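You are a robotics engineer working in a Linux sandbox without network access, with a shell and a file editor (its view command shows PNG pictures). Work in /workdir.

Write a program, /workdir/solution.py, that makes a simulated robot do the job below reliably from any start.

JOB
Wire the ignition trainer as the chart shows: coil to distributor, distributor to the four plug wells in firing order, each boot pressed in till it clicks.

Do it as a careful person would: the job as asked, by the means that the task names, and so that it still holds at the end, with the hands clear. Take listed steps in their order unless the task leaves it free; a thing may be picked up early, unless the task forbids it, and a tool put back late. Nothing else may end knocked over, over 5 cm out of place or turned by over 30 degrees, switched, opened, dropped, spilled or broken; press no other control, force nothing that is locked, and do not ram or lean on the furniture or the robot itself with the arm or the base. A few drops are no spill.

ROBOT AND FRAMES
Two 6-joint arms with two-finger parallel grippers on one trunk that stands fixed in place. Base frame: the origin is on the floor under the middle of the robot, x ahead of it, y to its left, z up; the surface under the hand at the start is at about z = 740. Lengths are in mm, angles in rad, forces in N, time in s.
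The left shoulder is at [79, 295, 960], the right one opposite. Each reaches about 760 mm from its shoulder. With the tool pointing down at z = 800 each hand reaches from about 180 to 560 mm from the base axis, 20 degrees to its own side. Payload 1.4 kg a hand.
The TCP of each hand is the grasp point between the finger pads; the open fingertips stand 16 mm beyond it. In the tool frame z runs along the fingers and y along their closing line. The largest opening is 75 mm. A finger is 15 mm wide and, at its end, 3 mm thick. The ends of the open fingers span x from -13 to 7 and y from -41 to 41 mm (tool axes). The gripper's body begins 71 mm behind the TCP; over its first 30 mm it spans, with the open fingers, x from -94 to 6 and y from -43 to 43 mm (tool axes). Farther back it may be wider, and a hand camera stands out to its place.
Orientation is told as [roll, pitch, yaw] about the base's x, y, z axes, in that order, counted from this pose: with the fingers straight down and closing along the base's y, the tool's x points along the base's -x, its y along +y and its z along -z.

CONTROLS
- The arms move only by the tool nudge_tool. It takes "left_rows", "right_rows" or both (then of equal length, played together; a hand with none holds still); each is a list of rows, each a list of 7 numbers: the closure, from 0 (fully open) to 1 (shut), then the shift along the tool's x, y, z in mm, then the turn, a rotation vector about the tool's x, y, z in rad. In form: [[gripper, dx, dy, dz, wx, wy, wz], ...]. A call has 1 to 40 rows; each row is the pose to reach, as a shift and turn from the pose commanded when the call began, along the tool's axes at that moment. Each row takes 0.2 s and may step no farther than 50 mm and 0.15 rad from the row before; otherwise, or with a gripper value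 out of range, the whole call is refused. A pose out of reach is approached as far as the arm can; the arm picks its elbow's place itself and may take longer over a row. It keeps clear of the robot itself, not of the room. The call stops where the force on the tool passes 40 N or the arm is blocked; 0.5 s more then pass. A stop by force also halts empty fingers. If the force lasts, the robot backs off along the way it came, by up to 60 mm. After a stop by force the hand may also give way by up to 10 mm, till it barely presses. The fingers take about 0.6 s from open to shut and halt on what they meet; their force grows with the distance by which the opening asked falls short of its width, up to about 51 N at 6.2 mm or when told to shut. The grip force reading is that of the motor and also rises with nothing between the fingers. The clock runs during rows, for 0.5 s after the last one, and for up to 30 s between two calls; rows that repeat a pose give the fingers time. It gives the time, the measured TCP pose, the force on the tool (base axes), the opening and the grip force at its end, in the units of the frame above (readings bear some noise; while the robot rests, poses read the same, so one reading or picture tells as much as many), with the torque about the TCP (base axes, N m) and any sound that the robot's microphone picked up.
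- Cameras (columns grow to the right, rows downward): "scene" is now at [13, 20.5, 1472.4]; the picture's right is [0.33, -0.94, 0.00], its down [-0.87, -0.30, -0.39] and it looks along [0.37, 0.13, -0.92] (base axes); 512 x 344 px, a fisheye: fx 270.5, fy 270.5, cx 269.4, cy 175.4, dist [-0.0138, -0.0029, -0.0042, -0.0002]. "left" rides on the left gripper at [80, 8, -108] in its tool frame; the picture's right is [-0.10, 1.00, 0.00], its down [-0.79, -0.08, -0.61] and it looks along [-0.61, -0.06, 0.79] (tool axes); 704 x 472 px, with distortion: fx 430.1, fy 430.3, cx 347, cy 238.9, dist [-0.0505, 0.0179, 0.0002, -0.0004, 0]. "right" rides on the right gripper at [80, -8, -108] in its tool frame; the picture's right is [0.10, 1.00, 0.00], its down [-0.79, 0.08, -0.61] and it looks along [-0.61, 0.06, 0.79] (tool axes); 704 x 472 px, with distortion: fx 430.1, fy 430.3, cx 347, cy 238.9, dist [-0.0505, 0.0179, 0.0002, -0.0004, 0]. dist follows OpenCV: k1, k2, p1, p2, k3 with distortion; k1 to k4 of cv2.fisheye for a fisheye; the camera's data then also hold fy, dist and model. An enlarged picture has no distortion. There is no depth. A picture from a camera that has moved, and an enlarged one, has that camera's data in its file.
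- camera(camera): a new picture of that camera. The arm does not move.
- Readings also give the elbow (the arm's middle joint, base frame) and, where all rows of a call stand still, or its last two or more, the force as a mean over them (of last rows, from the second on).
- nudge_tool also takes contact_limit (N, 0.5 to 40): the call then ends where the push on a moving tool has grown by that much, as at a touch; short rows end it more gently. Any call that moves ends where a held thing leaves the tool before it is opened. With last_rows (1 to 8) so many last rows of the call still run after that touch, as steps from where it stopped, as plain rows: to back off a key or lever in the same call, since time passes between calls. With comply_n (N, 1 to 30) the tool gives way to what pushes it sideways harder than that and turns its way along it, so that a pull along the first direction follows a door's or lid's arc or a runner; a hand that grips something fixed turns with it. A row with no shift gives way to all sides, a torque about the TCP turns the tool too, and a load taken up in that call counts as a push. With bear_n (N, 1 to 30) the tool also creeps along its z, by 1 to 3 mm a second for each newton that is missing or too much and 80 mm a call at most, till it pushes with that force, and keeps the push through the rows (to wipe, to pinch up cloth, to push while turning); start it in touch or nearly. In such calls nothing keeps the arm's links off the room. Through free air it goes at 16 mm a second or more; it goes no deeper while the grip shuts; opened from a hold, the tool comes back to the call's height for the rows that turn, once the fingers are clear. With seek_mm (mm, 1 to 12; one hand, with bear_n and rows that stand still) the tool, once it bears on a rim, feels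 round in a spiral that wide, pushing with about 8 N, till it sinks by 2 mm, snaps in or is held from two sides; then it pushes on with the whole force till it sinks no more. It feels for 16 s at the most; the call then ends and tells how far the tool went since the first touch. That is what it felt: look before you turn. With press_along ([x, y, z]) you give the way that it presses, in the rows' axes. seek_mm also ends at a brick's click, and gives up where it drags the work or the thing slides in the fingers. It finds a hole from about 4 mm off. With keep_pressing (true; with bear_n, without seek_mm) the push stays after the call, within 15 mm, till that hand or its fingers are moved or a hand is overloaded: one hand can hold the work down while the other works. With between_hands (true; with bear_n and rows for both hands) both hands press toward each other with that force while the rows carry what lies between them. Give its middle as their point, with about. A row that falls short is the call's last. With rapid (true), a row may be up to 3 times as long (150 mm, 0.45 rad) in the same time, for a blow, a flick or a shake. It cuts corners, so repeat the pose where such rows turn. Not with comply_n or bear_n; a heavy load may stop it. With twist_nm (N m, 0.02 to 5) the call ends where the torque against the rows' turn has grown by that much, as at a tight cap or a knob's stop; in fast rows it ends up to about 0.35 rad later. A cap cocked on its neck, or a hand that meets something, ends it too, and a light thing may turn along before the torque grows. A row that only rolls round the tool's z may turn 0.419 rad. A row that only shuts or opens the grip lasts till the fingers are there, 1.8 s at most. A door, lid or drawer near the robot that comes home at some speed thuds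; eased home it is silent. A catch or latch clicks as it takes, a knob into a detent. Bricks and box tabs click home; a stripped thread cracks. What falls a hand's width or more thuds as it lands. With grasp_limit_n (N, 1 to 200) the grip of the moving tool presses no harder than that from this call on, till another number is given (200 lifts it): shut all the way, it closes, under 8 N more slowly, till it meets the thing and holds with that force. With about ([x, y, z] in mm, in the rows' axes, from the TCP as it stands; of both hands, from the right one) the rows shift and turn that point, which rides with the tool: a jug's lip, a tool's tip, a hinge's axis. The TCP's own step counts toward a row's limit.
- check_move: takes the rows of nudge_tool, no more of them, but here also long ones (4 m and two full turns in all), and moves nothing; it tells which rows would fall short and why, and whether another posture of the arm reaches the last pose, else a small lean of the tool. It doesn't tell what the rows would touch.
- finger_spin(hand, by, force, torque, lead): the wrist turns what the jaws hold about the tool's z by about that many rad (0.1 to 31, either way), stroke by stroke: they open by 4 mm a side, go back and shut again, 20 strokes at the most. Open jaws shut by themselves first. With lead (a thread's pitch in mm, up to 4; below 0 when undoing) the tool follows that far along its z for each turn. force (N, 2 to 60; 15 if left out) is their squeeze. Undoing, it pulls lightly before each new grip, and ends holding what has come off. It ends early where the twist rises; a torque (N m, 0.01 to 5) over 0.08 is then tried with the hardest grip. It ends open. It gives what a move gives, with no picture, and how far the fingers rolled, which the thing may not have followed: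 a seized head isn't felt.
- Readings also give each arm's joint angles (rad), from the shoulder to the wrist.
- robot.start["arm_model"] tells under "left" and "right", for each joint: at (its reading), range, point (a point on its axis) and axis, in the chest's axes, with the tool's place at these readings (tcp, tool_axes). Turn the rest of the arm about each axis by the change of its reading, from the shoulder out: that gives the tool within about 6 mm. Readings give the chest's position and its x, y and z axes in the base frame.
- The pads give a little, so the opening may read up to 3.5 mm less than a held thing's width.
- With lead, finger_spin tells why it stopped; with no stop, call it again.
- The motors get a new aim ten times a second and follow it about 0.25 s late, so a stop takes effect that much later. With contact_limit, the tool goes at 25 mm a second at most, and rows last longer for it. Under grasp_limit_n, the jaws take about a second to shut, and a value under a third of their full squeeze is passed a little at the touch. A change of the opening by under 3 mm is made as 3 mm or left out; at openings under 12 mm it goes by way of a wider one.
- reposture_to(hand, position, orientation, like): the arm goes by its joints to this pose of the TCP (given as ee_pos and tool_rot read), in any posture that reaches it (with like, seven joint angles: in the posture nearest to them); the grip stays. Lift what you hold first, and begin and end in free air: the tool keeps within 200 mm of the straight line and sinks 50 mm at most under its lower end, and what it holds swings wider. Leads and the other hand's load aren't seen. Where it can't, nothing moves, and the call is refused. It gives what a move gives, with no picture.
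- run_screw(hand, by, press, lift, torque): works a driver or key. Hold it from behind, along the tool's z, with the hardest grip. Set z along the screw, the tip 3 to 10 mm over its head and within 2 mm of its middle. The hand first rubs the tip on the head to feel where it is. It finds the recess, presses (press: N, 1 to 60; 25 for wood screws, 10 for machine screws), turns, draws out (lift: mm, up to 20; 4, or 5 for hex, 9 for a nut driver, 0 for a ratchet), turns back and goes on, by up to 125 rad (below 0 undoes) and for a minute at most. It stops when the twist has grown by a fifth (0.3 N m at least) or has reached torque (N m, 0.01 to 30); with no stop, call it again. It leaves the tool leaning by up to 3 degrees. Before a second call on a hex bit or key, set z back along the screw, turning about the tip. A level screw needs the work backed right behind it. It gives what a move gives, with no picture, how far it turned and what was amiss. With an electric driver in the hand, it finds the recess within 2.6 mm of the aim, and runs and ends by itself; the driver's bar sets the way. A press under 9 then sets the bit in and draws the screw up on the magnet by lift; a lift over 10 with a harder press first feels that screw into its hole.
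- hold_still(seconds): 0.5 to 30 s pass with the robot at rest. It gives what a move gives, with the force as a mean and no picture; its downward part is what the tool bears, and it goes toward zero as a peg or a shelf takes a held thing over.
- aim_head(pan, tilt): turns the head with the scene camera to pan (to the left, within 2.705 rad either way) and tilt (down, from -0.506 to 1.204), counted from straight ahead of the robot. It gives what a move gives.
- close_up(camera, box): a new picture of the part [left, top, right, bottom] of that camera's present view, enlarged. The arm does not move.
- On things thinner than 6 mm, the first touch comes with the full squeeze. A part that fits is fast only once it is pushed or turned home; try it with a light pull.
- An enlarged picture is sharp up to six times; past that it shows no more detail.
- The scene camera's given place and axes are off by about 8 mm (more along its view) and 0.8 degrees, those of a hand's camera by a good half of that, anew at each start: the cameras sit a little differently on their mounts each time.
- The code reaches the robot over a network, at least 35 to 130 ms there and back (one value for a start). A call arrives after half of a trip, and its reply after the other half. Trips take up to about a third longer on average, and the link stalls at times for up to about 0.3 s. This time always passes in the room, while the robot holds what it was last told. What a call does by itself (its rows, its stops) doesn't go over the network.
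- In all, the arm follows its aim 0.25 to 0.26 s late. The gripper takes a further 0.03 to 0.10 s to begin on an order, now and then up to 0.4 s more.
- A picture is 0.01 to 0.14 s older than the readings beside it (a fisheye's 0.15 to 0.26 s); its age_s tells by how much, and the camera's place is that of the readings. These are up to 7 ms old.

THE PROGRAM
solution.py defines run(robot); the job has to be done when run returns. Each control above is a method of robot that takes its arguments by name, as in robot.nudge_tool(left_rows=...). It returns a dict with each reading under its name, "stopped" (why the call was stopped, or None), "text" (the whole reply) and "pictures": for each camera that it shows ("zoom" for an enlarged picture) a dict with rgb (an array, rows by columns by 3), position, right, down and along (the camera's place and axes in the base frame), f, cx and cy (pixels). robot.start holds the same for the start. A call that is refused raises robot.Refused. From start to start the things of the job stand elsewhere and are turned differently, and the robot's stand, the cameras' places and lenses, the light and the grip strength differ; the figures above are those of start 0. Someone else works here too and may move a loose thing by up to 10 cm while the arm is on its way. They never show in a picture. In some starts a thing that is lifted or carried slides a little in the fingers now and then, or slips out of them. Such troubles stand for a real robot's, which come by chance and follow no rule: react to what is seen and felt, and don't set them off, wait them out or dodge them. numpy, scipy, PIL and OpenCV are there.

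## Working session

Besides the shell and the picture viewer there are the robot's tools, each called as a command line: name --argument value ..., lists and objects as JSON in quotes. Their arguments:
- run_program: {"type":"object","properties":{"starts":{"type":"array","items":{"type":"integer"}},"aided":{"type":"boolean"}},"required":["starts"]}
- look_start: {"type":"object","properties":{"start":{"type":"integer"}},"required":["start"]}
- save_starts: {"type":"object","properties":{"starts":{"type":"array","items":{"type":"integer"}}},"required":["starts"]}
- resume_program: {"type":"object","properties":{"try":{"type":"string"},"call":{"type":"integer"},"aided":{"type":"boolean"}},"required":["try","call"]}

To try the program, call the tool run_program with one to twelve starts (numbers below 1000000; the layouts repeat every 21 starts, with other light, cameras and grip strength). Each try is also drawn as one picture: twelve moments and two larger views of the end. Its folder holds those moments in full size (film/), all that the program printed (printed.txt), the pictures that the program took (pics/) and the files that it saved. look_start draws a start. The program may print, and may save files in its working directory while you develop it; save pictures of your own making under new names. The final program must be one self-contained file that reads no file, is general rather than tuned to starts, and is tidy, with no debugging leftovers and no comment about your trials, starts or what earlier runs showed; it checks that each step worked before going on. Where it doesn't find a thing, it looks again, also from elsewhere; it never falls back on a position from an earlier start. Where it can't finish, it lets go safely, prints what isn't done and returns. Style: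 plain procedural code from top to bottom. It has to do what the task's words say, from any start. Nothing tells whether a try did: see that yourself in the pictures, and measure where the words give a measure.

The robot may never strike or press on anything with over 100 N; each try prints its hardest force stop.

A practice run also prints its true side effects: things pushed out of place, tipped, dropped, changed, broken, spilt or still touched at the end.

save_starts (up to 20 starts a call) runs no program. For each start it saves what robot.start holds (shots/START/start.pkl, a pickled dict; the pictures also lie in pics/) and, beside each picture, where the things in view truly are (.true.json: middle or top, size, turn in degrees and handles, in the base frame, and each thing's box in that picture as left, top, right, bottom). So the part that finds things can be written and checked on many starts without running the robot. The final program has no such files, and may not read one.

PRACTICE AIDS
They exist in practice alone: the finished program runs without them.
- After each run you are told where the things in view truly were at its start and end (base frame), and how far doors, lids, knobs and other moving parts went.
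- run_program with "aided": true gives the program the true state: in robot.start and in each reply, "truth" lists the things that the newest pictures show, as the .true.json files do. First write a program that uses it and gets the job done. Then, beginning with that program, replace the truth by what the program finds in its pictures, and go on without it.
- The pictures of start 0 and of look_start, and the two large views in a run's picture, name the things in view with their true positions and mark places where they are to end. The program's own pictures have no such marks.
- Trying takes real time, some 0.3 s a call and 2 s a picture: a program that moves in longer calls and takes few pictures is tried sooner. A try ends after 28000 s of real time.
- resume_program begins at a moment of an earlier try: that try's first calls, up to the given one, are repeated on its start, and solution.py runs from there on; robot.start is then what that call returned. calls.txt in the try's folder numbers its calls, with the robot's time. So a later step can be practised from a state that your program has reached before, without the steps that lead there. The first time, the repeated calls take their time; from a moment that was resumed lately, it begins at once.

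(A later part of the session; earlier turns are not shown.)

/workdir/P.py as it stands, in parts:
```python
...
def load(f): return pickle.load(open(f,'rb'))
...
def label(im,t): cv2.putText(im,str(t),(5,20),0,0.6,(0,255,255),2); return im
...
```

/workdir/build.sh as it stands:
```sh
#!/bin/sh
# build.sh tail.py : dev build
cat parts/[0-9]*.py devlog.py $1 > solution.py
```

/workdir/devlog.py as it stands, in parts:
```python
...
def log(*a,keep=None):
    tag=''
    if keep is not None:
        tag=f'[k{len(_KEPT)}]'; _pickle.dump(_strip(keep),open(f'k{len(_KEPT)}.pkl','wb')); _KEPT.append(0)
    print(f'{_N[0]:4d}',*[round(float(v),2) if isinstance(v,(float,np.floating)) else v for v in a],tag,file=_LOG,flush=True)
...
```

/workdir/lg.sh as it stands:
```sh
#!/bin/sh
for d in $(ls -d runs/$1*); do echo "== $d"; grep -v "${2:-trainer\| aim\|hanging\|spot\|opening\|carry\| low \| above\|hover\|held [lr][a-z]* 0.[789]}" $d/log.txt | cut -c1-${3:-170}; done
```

run_program --starts '[2,7,9,10,11,13]'

```text
start 2: the program ran to its end; ended at 1152 s after 605 calls; force stops 0; side effects: none; picture: runs/043_start2/film.png
truly, at the start (base frame, mm): blue coil lead middle [322.0, 165.0, 745.0]; short boot middle [302.0, 311.0, 749.0], turned -172.0 degrees; short boot middle [341.0, 19.0, 749.0], turned 8.0 degrees; shortest red lead middle [348.0, -313.0, 745.0]; short boot middle [328.0, -147.0, 749.0], turned 8.0 degrees; long boot middle [370.0, -490.0, 749.0], turned -173.0 degrees; short red lead middle [267.0, -119.0, 748.0]; short boot middle [208.0, 84.0, 750.0], turned -72.0 degrees; long boot middle [297.0, -340.0, 749.0], turned -180.0 degrees; long red lead middle [264.0, -98.0, 744.0]; short boot middle [302.0, 171.0, 749.0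], turned -14.0 degrees; long boot middle [276.0, -379.0, 749.0], turned -173.0 degrees; longest red lead middle [237.0, -156.0, 744.0]; short boot middle [224.0, 166.0, 749.0], turned 19.0 degrees; long boot middle [254.0, -489.0, 749.0], turned 5.0 degrees; wiring chart middle [683.0, -44.0, 873.0], turned -90.0 degrees
truly, at the end (base frame, mm): blue coil lead middle [455.0, 125.0, 934.0]; short boot middle [445.0, 177.0, 851.0], turned -52.0 degrees; short boot middle [446.0, 73.0, 857.0], turned -149.0 degrees; shortest red lead middle [446.0, 2.0, 923.0]; short boot middle [420.0, 49.0, 843.0], turned -2.0 degrees; long boot middle [446.0, -53.0, 812.0], turned -123.0 degrees; short red lead middle [446.0, -53.0, 940.0]; short boot middle [470.0, 48.0, 843.0], turned -103.0 degrees; long boot middle [445.0, -141.0, 812.0], turned -13.0 degrees; long red lead middle [433.0, -64.0, 953.0]; short boot middle [420.0, 98.0, 843.0], turned 66.0 degrees; long boot middle [445.0, -229.0, 812.0], turned -143.0 degrees; longest red lead middle [435.0, -106.0, 960.0]; long boot middle [445.0, -317.0, 812.0], turned 138.0 degrees; thermostat carton middle [275.0, 585.0, 754.0], turned -84.0 degrees; brown kit box left front ear middle [245.0, 749.0, 741.0], turned to -0.0 degrees (shut 90.0, open 0.0)
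truly, parts that move: brown kit box left front ear turns from 90 (shut) to 0 (open) degrees: -0 at the start, -0 to -0 on the way, -0 at the end
All five leads are plugged in.

start 7: the program ran to its end; ended at 1135 s after 613 calls; force stops 0; side effects: none; picture: runs/043_start7/film.png
truly, at the start (base frame, mm): blue coil lead middle [377.0, 31.0, 745.0]; short boot middle [376.0, 179.0, 749.0], turned 1.0 degrees; short boot middle [378.0, -116.0, 749.0], turned 180.0 degrees; shortest red lead middle [407.0, -361.0, 745.0]; short boot middle [389.0, -194.0, 749.0], turned 10.0 degrees; long boot middle [425.0, -538.0, 749.0], turned -174.0 degrees; short red lead middle [356.0, -83.0, 747.0]; short boot middle [347.0, 128.0, 749.0], turned -3.0 degrees; long boot middle [414.0, -296.0, 754.0], turned -26.0 degrees; long red lead middle [301.0, -122.0, 747.0]; short boot middle [310.0, 149.0, 749.0], turned 176.0 degrees; long boot middle [332.0, -401.0, 749.0], turned 12.0 degrees; longest red lead middle [292.0, -161.0, 746.0]; short boot middle [274.0, 160.0, 749.0], turned -179.0 degrees; long boot middle [342.0, -489.0, 749.0], turned 14.0 degrees
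truly, at the end (base frame, mm): blue coil lead middle [507.0, 79.0, 934.0]; short boot middle [495.0, 128.0, 851.0], turned -33.0 degrees; short boot middle [496.0, 23.0, 857.0], turned -163.0 degrees; shortest red lead middle [500.0, -47.0, 922.0]; short boot middle [470.0, -1.0, 843.0], turned -38.0 degrees; long boot middle [496.0, -103.0, 812.0], turned -144.0 degrees; short red lead middle [501.0, -100.0, 940.0]; short boot middle [520.0, -2.0, 843.0], turned 18.0 degrees; long boot middle [495.0, -191.0, 812.0], turned -149.0 degrees; long red lead middle [493.0, -118.0, 954.0]; short boot middle [471.0, 48.0, 843.0], turned -33.0 degrees; long boot middle [495.0, -278.0, 812.0], turned 145.0 degrees; longest red lead middle [486.0, -150.0, 963.0]; long boot middle [495.0, -367.0, 812.0], turned -108.0 degrees; thermostat carton middle [325.0, 535.0, 754.0], turned -84.0 degrees; brown kit box left front ear middle [295.0, 699.0, 741.0], turned to -0.0 degrees (shut 90.0, open 0.0)
truly, parts that move: brown kit box left front ear turns from 90 (shut) to 0 (open) degrees: -0 at the start, -0 to -0 on the way, -0 at the end
Setback with lead 4: no boot hangs where the free end of lead 4 should
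All five leads are plugged in.

start 9: the program ran to its end; ended at 966 s after 558 calls; force stops 0; side effects: none; picture: runs/043_start9/film.png
truly, at the start (base frame, mm): blue coil lead middle [378.0, 212.0, 745.0]; short boot middle [374.0, 360.0, 749.0], turned 2.0 degrees; short boot middle [381.0, 65.0, 749.0], turned -179.0 degrees; shortest red lead middle [408.0, -257.0, 745.0]; short boot middle [382.0, -92.0, 749.0], turned 10.0 degrees; long boot middle [435.0, -433.0, 749.0], turned -171.0 degrees; short red lead middle [349.0, -87.0, 745.0]; short boot middle [354.0, 125.0, 749.0], turned 6.0 degrees; long boot middle [343.0, -310.0, 749.0], turned 3.0 degrees; long red lead middle [311.0, 53.0, 744.0]; short boot middle [309.0, 326.0, 749.0], turned 2.0 degrees; long boot middle [312.0, -230.0, 749.0], turned -180.0 degrees; longest red lead middle [259.0, 19.0, 744.0]; short boot middle [266.0, 341.0, 749.0], turned 99.0 degrees; long boot middle [251.0, -314.0, 749.0], turned -2.0 degrees
truly, at the end (base frame, mm): blue coil lead middle [506.0, 176.0, 934.0]; short boot middle [496.0, 227.0, 851.0], turned -26.0 degrees; short boot middle [496.0, 123.0, 857.0], turned -160.0 degrees; shortest red lead middle [497.0, 54.0, 922.0]; short boot middle [470.0, 99.0, 843.0], turned -11.0 degrees; long boot middle [495.0, -3.0, 812.0], turned -110.0 degrees; short red lead middle [498.0, 1.0, 939.0]; short boot middle [519.0, 98.0, 843.0], turned 12.0 degrees; long boot middle [495.0, -91.0, 812.0], turned -140.0 degrees; long red lead middle [490.0, -19.0, 953.0]; short boot middle [470.0, 148.0, 843.0], turned -40.0 degrees; long boot middle [495.0, -179.0, 812.0], turned 138.0 degrees; longest red lead middle [484.0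, -55.0, 959.0]; long boot middle [495.0, -267.0, 812.0], turned 88.0 degrees; thermostat carton middle [325.0, 635.0, 754.0], turned -84.0 degrees; brown kit box left front ear middle [295.0, 799.0, 741.0], turned to -0.0 degrees (shut 90.0, open 0.0)
truly, parts that move: brown kit box left front ear turns from 90 (shut) to 0 (open) degrees: -0 at the start, -0 to -0 on the way, -0 at the end
Setback with coil lead: the left hand holds its boot badly
All five leads are plugged in.

start 10: the program ran to its end; ended at 910 s after 539 calls; force stops 1, the hardest at 40 N; side effects: none; picture: runs/043_start10/film.png
truly, at the start (base frame, mm): blue coil lead middle [399.0, 235.0, 745.0]; short boot middle [402.0, 382.0, 749.0], turned 0.0 degrees; short boot middle [397.0, 87.0, 749.0], turned 179.0 degrees; shortest red lead middle [390.0, -176.0, 745.0]; short boot middle [384.0, -9.0, 749.0], turned 4.0 degrees; long boot middle [398.0, -354.0, 749.0], turned -178.0 degrees; short red lead middle [354.0, 22.0, 745.0]; short boot middle [350.0, 234.0, 749.0], turned 7.0 degrees; long boot middle [357.0, -201.0, 749.0], turned 154.0 degrees; long red lead middle [304.0, 16.0, 744.0]; short boot middle [296.0, 288.0, 749.0], turned 3.0 degrees; long boot middle [312.0, -267.0, 749.0], turned -179.0 degrees; longest red lead middle [253.0, 62.0, 744.0]; short boot middle [260.0, 384.0, 749.0], turned 99.0 degrees; long boot middle [246.0, -271.0, 749.0], turned -1.0 degrees
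truly, at the end (base frame, mm): blue coil lead middle [505.0, 225.0, 934.0]; short boot middle [495.0, 277.0, 851.0], turned -42.0 degrees; short boot middle [495.0, 173.0, 857.0], turned -149.0 degrees; shortest red lead middle [498.0, 105.0, 922.0]; short boot middle [470.0, 149.0, 843.0], turned 14.0 degrees; long boot middle [495.0, 47.0, 812.0], turned -133.0 degrees; short red lead middle [499.0, 51.0, 939.0]; short boot middle [519.0, 148.0, 843.0], turned 18.0 degrees; long boot middle [495.0, -41.0, 812.0], turned -146.0 degrees; long red lead middle [489.0, 31.0, 953.0]; short boot middle [470.0, 198.0, 843.0], turned -29.0 degrees; long boot middle [495.0, -128.0, 812.0], turned 124.0 degrees; longest red lead middle [483.0, -3.0, 958.0]; short boot middle [519.0, 198.0, 843.0], turned -45.0 degrees; long boot middle [495.0, -216.0, 812.0], turned 98.0 degrees; thermostat carton middle [325.0, 685.0, 754.0], turned -84.0 degrees
All five leads are plugged in.

start 11: the program ran to its end; ended at 937 s after 534 calls; force stops 0; side effects: none; picture: runs/043_start11/film.png
truly, at the start (base frame, mm): blue coil lead middle [374.0, 151.0, 745.0]; short boot middle [376.0, 299.0, 749.0], turned 0.0 degrees; short boot middle [372.0, 4.0, 749.0], turned 179.0 degrees; shortest red lead middle [362.0, -229.0, 745.0]; short boot middle [369.0, -62.0, 749.0], turned -1.0 degrees; long boot middle [356.0, -407.0, 749.0], turned 178.0 degrees; short red lead middle [340.0, -79.0, 745.0]; short boot middle [334.0, 133.0, 749.0], turned 9.0 degrees; long boot middle [345.0, -302.0, 749.0], turned 7.0 degrees; long red lead middle [311.0, 26.0, 744.0]; short boot middle [323.0, 298.0, 749.0], turned -1.0 degrees; long boot middle [299.0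, -257.0, 749.0], turned 177.0 degrees; longest red lead middle [244.0, -29.0, 744.0]; short boot middle [244.0, 293.0, 749.0], turned 100.0 degrees; long boot middle [245.0, -362.0, 749.0], turned 0.0 degrees
truly, at the end (base frame, mm): blue coil lead middle [506.0, 125.0, 934.0]; short boot middle [495.0, 177.0, 851.0], turned -42.0 degrees; short boot middle [496.0, 73.0, 857.0], turned -157.0 degrees; shortest red lead middle [494.0, 3.0, 923.0]; short boot middle [470.0, 49.0, 843.0], turned 15.0 degrees; long boot middle [496.0, -53.0, 812.0], turned -128.0 degrees; short red lead middle [496.0, -51.0, 938.0]; short boot middle [519.0, 48.0, 843.0], turned 12.0 degrees; long boot middle [495.0, -141.0, 812.0], turned -142.0 degrees; long red lead middle [491.0, -69.0, 953.0]; short boot middle [471.0, 98.0, 843.0], turned -24.0 degrees; long boot middle [495.0, -228.0, 812.0], turned 119.0 degrees; longest red lead middle [484.0, -104.0, 958.0]; long boot middle [495.0, -316.0, 812.0], turned 90.0 degrees; thermostat carton middle [325.0, 585.0, 754.0], turned -84.0 degrees; brown kit box left front ear middle [295.0, 749.0, 741.0], turned to -0.0 degrees (shut 90.0, open 0.0)
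truly, parts that move: brown kit box left front ear turns from 90 (shut) to 0 (open) degrees: -0 at the start, -0 to -0 on the way, -0 at the end
All five leads are plugged in.

start 13: the program ran to its end; ended at 1021 s after 642 calls; force stops 0; side effects: none; picture: runs/043_start13/film.png
truly, at the start (base frame, mm): blue coil lead middle [401.0, 202.0, 745.0]; short boot middle [412.0, 350.0, 749.0], turned -4.0 degrees; short boot middle [389.0, 55.0, 749.0], turned 175.0 degrees; shortest red lead middle [368.0, -246.0, 745.0]; short boot middle [380.0, -79.0, 749.0], turned -2.0 degrees; long boot middle [355.0, -423.0, 749.0], turned -5.0 degrees; short red lead middle [348.0, -79.0, 745.0]; short boot middle [353.0, 133.0, 749.0], turned 171.0 degrees; long boot middle [324.0, -301.0, 749.0], turned -8.0 degrees; long red lead middle [316.0, -10.0, 744.0]; short boot middle [336.0, 261.0, 749.0], turned -2.0 degrees; long boot middle [295.0, -293.0, 749.0], turned 176.0 degrees; longest red lead middle [266.0, -46.0, 744.0]; short boot middle [250.0, 276.0, 749.0], turned 83.0 degrees; long boot middle [283.0, -379.0, 749.0], turned 3.0 degrees; wiring chart middle [701.0, -130.0, 873.0], turned -94.0 degrees
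truly, at the end (base frame, mm): blue coil lead middle [506.0, 127.0, 934.0]; short boot middle [495.0, 178.0, 851.0], turned -39.0 degrees; short boot middle [496.0, 73.0, 857.0], turned -159.0 degrees; shortest red lead middle [492.0, 2.0, 924.0]; short boot middle [470.0, 49.0, 843.0], turned 4.0 degrees; long boot middle [496.0, -53.0, 812.0], turned -125.0 degrees; short red lead middle [496.0, -53.0, 938.0]; short boot middle [519.0, 48.0, 843.0], turned 12.0 degrees; long boot middle [495.0, -141.0, 812.0], turned -147.0 degrees; long red lead middle [495.0, -68.0, 953.0]; short boot middle [471.0, 98.0, 843.0], turned -36.0 degrees; long boot middle [495.0, -228.0, 812.0], turned 138.0 degrees; longest red lead middle [483.0, -102.0, 957.0]; long boot middle [495.0, -316.0, 812.0], turned 84.0 degrees; thermostat carton middle [325.0, 585.0, 754.0], turned -84.0 degrees; brown kit box left front ear middle [295.0, 749.0, 741.0], turned to -0.0 degrees (shut 90.0, open 0.0)
truly, parts that move: brown kit box left front ear turns from 90 (shut) to 0 (open) degrees: -0 at the start, -0 to -0 on the way, -0 at the end
All five leads are plugged in.
```

```bash
cd /workdir; cat > st.py <<'E'
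import sys,glob,re
for run in sorted(glob.glob(f'/workdir/runs/{sys.argv[1]}*')):
    L=open(run+'/log.txt').read().split('\n'); out={}; ev=[]
    for l in L:
        m=re.match(r' *(\d+) +(coil|centre|tower \d|well \d) (\w+) \[(.*?)\]',l)
        if m:
            s=m.group(2); s=s[:2] if s[0]=='c' else s[0]+s[-1]; t=m.group(3)
            out.setdefault(s,''); 
            if t=='above': out[s]+='|'
            if t=='hover': out[s]+='h'
            if t[0]=='F': out[s]+='F'; last=m.group(4).split(); out[s+'_']=last
        if 'TROUBLE' in l or 'stopped in row' in l or 'out of reach' in l or 'pop' in l or 'thud' in l or 'Traceback' in l or "stays as" in l: ev.append(l[:170])
    print(run.split('/')[-1],' '.join(f"{s}{v}({float(out[s+'_'][0]):.0f})" if s+'_' in out else s+v for s,v in out.items() if s[-1]!='_'))
    for e in ev: print('    ',e)
E
python st.py 043; ./lg.sh 043_start7 | sed -n '/begin3/,/frontwell4/p' | grep -v "option\|well\|tower\|back \|snap" | cut -c1-150
```

```text
043_start10 ce|hF(-0) co|hF(2) w1|hF(3) t1|hF(1) w3|hF(3) t3|hF(-1) w4|hF(3) t4|hF(-0) w2|hF(3) t2|hF(0)
       84   ! nudge_tool stopped in row 14 (right hand): the force on the tool passed its limit at 40 N (the readings are from after the stop); the commanded pose is now the m
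043_start11 ce|hF(-0) co|hF(1) w1|hF(2) t1|hF(-0) w3|hF(0) t3|hF(-1) w4|hF(0) t4|hF(-1) w2|hF(2) t2|hF(-0)
043_start13 ce|hF(0) co|hF(1) w1|hF(3) t1|hF(1) w3|hF(3) t3|hF(-0) w4|hF(2) t4|hF(-1) w2|hF(3) t2|hhhF(0)
043_start2 ce|hF(-0) co|hF(1) w1|hF(4) t1|hF(1) w3|hF(4) t3|hF(-1) w4|hhF(4) t4|hF(-0) w2|hF(3) t2|hF(0)
043_start7 ce|hF(0) co|hF(1) w1|hFF(3) t1|hF(1) w3|hF(0) t3|hF(-1) w4|hF(3) t4|hF(0) w2|hF(3) t2|hF(-0)
      386 TROUBLE no boot hangs where the free end of lead 4 should [k102]
043_start9 ce|hF(-0) co|hF(1) w1|hF(3) t1|hF(1) w3|hhF(3) t3|hF(-1) w4|hhF(1) t4|hF(0) w2|hF(3) t2|hF(0)
       50 TROUBLE the left hand holds its boot badly [k14]
 257 CHECKPOINT begin3257 
 264 survey ['l0.8:21.0', 'l0.9:31.0', 'l1.0:41.0', 's0.8:31.0', 's0.8:41.0', 's0.8:21.0'] {'4': 1} [k71]
 267 lying left 0.88 [-2.32  1.46 -2.05] [0.08 1.   0.03] [ 0.07  1.   -0.  ] [k72]
 269 at grip [ 0.5   1.09 -5.9 ] [-0.  0.  0.] 
 274 lying right 0.95 [-3.68 -2.77  2.07] [ 0.23 -0.97  0.02] [ 0.24 -0.97  0.  ] [k73]
 276 at grip [-1.48 -0.25 -0.48] [0.   0.01 0.  ] 
 278 STEP lead 3 ['left', 'right'] 502.5 
 278 hoist 0.51 [ 331.33  562.44 1298.89] [-0.   -0.03 -1.  ] [ 0.88  0.29 -0.38] 0.32 
 280 hoist 1.13 [ 302.31 -561.55 1389.09] [ 0.  0. -1.] [ 0.99 -0.09 -0.06] 0.22 
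 282 lay 0.03 [-195. -360.  754.] [-0.  1. -0.] [ 0. -1.  0.] [-0.    0.01 -1.  ] 
 282 hoist 0.84 [ 342.38  161.77 1346.54] [-0.  0. -1.] [0.96 0.17 0.21] 0.44 
 290 STEP lead 3 ['left'] 563.2 
 292 hoist 0.75 [ 366.71  158.75 1287.11] [-0.01 -0.03 -1.  ] [ 0.95  0.16 -0.27] 0.39 
 295 grip left 12.8 2.28 
 304 final [353.99  16.17 868.02] [ 0.03 -0.05 -1.  ] 
 306 at grip [-0.93 -2.01 -2.9 ] [ 0. -0. -0.] 
 309 grip right 2.92 4.73 
 309 STEP lead 3 ['left', 'right'] 601.6 
 312 grip right 2.88 4.76 
 331 [k87]
 336 STEP lead 3 ['left'] 641.5 
 339 grip left 10.08 3.28 
 344 held left 0.66 [29.49  0.04 25.14] 60.63 -0.01 0.05 15.8 [k89]
 347 held left 0.67 [29.23 -0.06 25.61] 60.47 -0.01 0.03 16.3 [k91]
 353 [k95]
 358 STEP lead 4 [] 671.0 
 358 CHECKPOINT begin4358 
 365 survey ['l0.7:40.2', 'l0.8:21.0', 's0.8:21.0', 'l0.5:40.1', 'l0.5:40.2', 'l0.4:40.1', 'l0.4:40.1', 'l0.5:40.1', 'l0.4:40.0'] {} [k96]
 368 lying right 0.97 [-2.19 -6.28 -3.1 ] [-0.62 -0.79 -0.05] [-0.65 -0.76  0.  ] [k97]
 371 at grip [-0.38  0.88 -2.6 ] [-0.  0.  0.] 
 373 STEP lead 4 ['right'] 704.8 
 374 hoist 0.84 [ 368.55 -154.1  1379.09] [-0.  0. -1.] [ 0.98 -0.19  0.02] 0.32 
 378 grip right 8.49 0.82 
 386 TROUBLE no boot hangs where the free end of lead 4 should [k102]
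 386 STEP lead 4 ['right'] 739.5 
 387 lay 0.03 [-195. -360.  754.] [-0.  1. -0.] [ 0. -1.  0.] [ 0.   -0.44 -0.9 ] 
 387 hoist 1.24 [ 372.57   16.75 1320.55] [-0.  0. -1.] [ 1.   -0.03 -0.01] 0.25 
 393 STEP lead 4 [] 769.0 
 393 CHECKPOINT begin4393 
 399 survey ['l0.8:20.9', 'l1.0:40.3', 'l0.4:40.0', 'l0.5:40.2', 's0.9:20.9', 'l0.4:40.0', 'l0.5:40.1', 'l0.5:40.0', 'l0.4:40.0', 'l0.4:40.0', 'l0.4:4
 402 lying right 1.0 [-4.47 -2.09 -0.77] [ 0.15 -0.99  0.01] [ 0.15 -0.99  0.  ] [k104]
 404 at grip [ 0.27 -1.26 -2.85] [ 0.  0. -0.] 
 406 STEP lead 4 ['right'] 801.6 
 407 hoist 1.11 [ 368.42 -153.6  1379.34] [-0.  0. -1.] [ 0.96 -0.27 -0.03] 0.21 
 411 held right 0.56 [33.73  0.77 32.02] 61.42 -0.04 0.45 10.3 [k105]
 411 grip right 13.65 -0.56 
 420 final [331.09   2.66 867.15] [ 0.02  0.04 -1.  ] 
 423 at grip [ 0.18  0.56 -2.86] [-0. -0. -0.] 
 426 grip left 5.41 0.45 
 426 STEP lead 4 ['left', 'right'] 841.3 
 430 grip right 10.49 0.48 
```

```bash
cd /workdir && grep -n " survey " runs/043_start7/log.txt | tail -3 | cut -c1-60,200-; python - <<'E'
from P import *
ims=[]
for k in (96,103):
    v=load(f'runs/043_start7/k{k}.pkl'); ims.append(label(v['rgb'][:,:,::-1].copy(),k))
a=np.vstack(ims)
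b=[cv2.resize(load(f'runs/043_start7/k{k}.pkl')['rgb'][...,::-1],(584,392)) for k in (102,)]
c=load('runs/043_start7/k101.pkl'); c=c[0] if isinstance(c,(list,tuple)) else c
b.append(cv2.resize(c['rgb'][...,::-1],(584,392)))
cv2.imwrite('v/m.png',np.hstack([a,np.vstack(b)]))
E
```

```text
302: 365 survey ['l0.7:40.2', 'l0.8:21.0', 's0.8:21.0', 'l0.
322: 399 survey ['l0.8:20.9', 'l1.0:40.3', 'l0.4:40.0', 'l0.'l0.5:40.2', 'l0.3:40.0', 'l0.3:40.0', 'l0.4:40.0', 'l0.4:40.0', 'l0.4:40.0', 'l0.3:40.0', 'l0.5:40.2'] {'2': 1} [k103]
397: 489 survey ['l0.8:21.0', 's0.8:21.0'] {} [k128]
```

View /workdir/v/m.png

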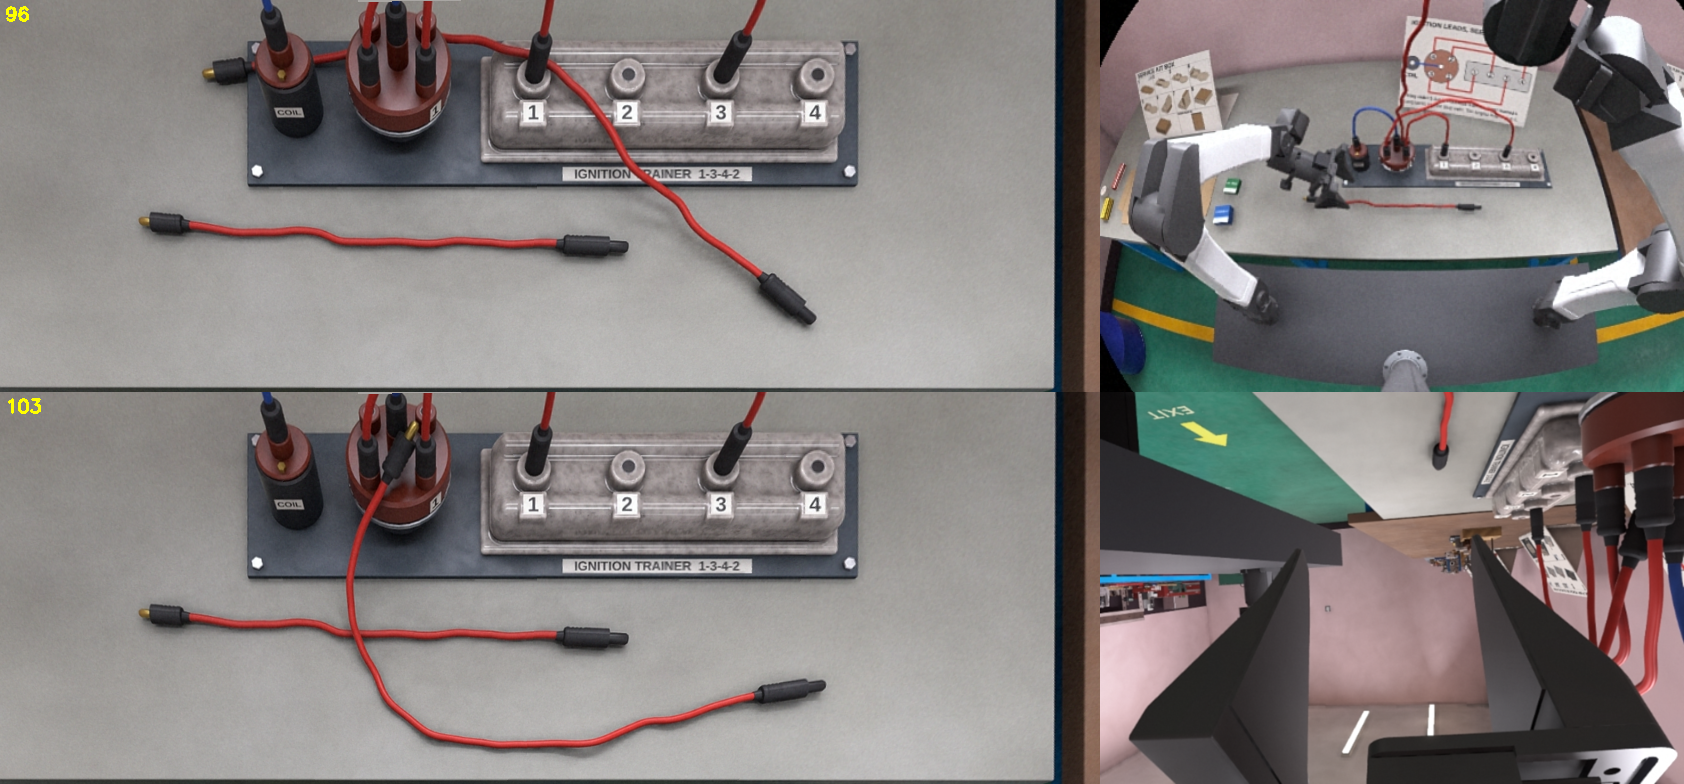

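```bash
cd /workdir && wc -l parts/* && cat full.sh res.sh
```

```text
  167 parts/10_base.py
  194 parts/20_cams.py
  106 parts/25_hand.py
  116 parts/30_trainer.py
  120 parts/35_boots.py
  283 parts/40_motion.py
   71 parts/50_setup.py
  176 parts/55_look.py
  293 parts/60_take.py
  225 parts/70_plug.py
  237 parts/80_job.py
 1988 total
#!/bin/sh
cat > tail.py <<EOT
def main(robot):
    do_job(new_job(_Spy(robot)),(prepare,wire_all))
EOT
./build.sh tail.py; python -m py_compile solution.py
#!/bin/sh
# res.sh RUN CP : build a dev program that resumes from a checkpoint
f=$(ls /workdir/runs/$1*/cp_$2*.pkl | head -1)
cat > tail.py <<EOT
def main(robot):
    robot=_Spy(robot); job=restore(robot,'$f')
    ${3:-do_job(job,(wire_all,))}
EOT
./build.sh tail.py; python -c "
import pickle;print('$f',pickle.load(open('$f','rb'))[0])"; python -m py_compile solution.py
```

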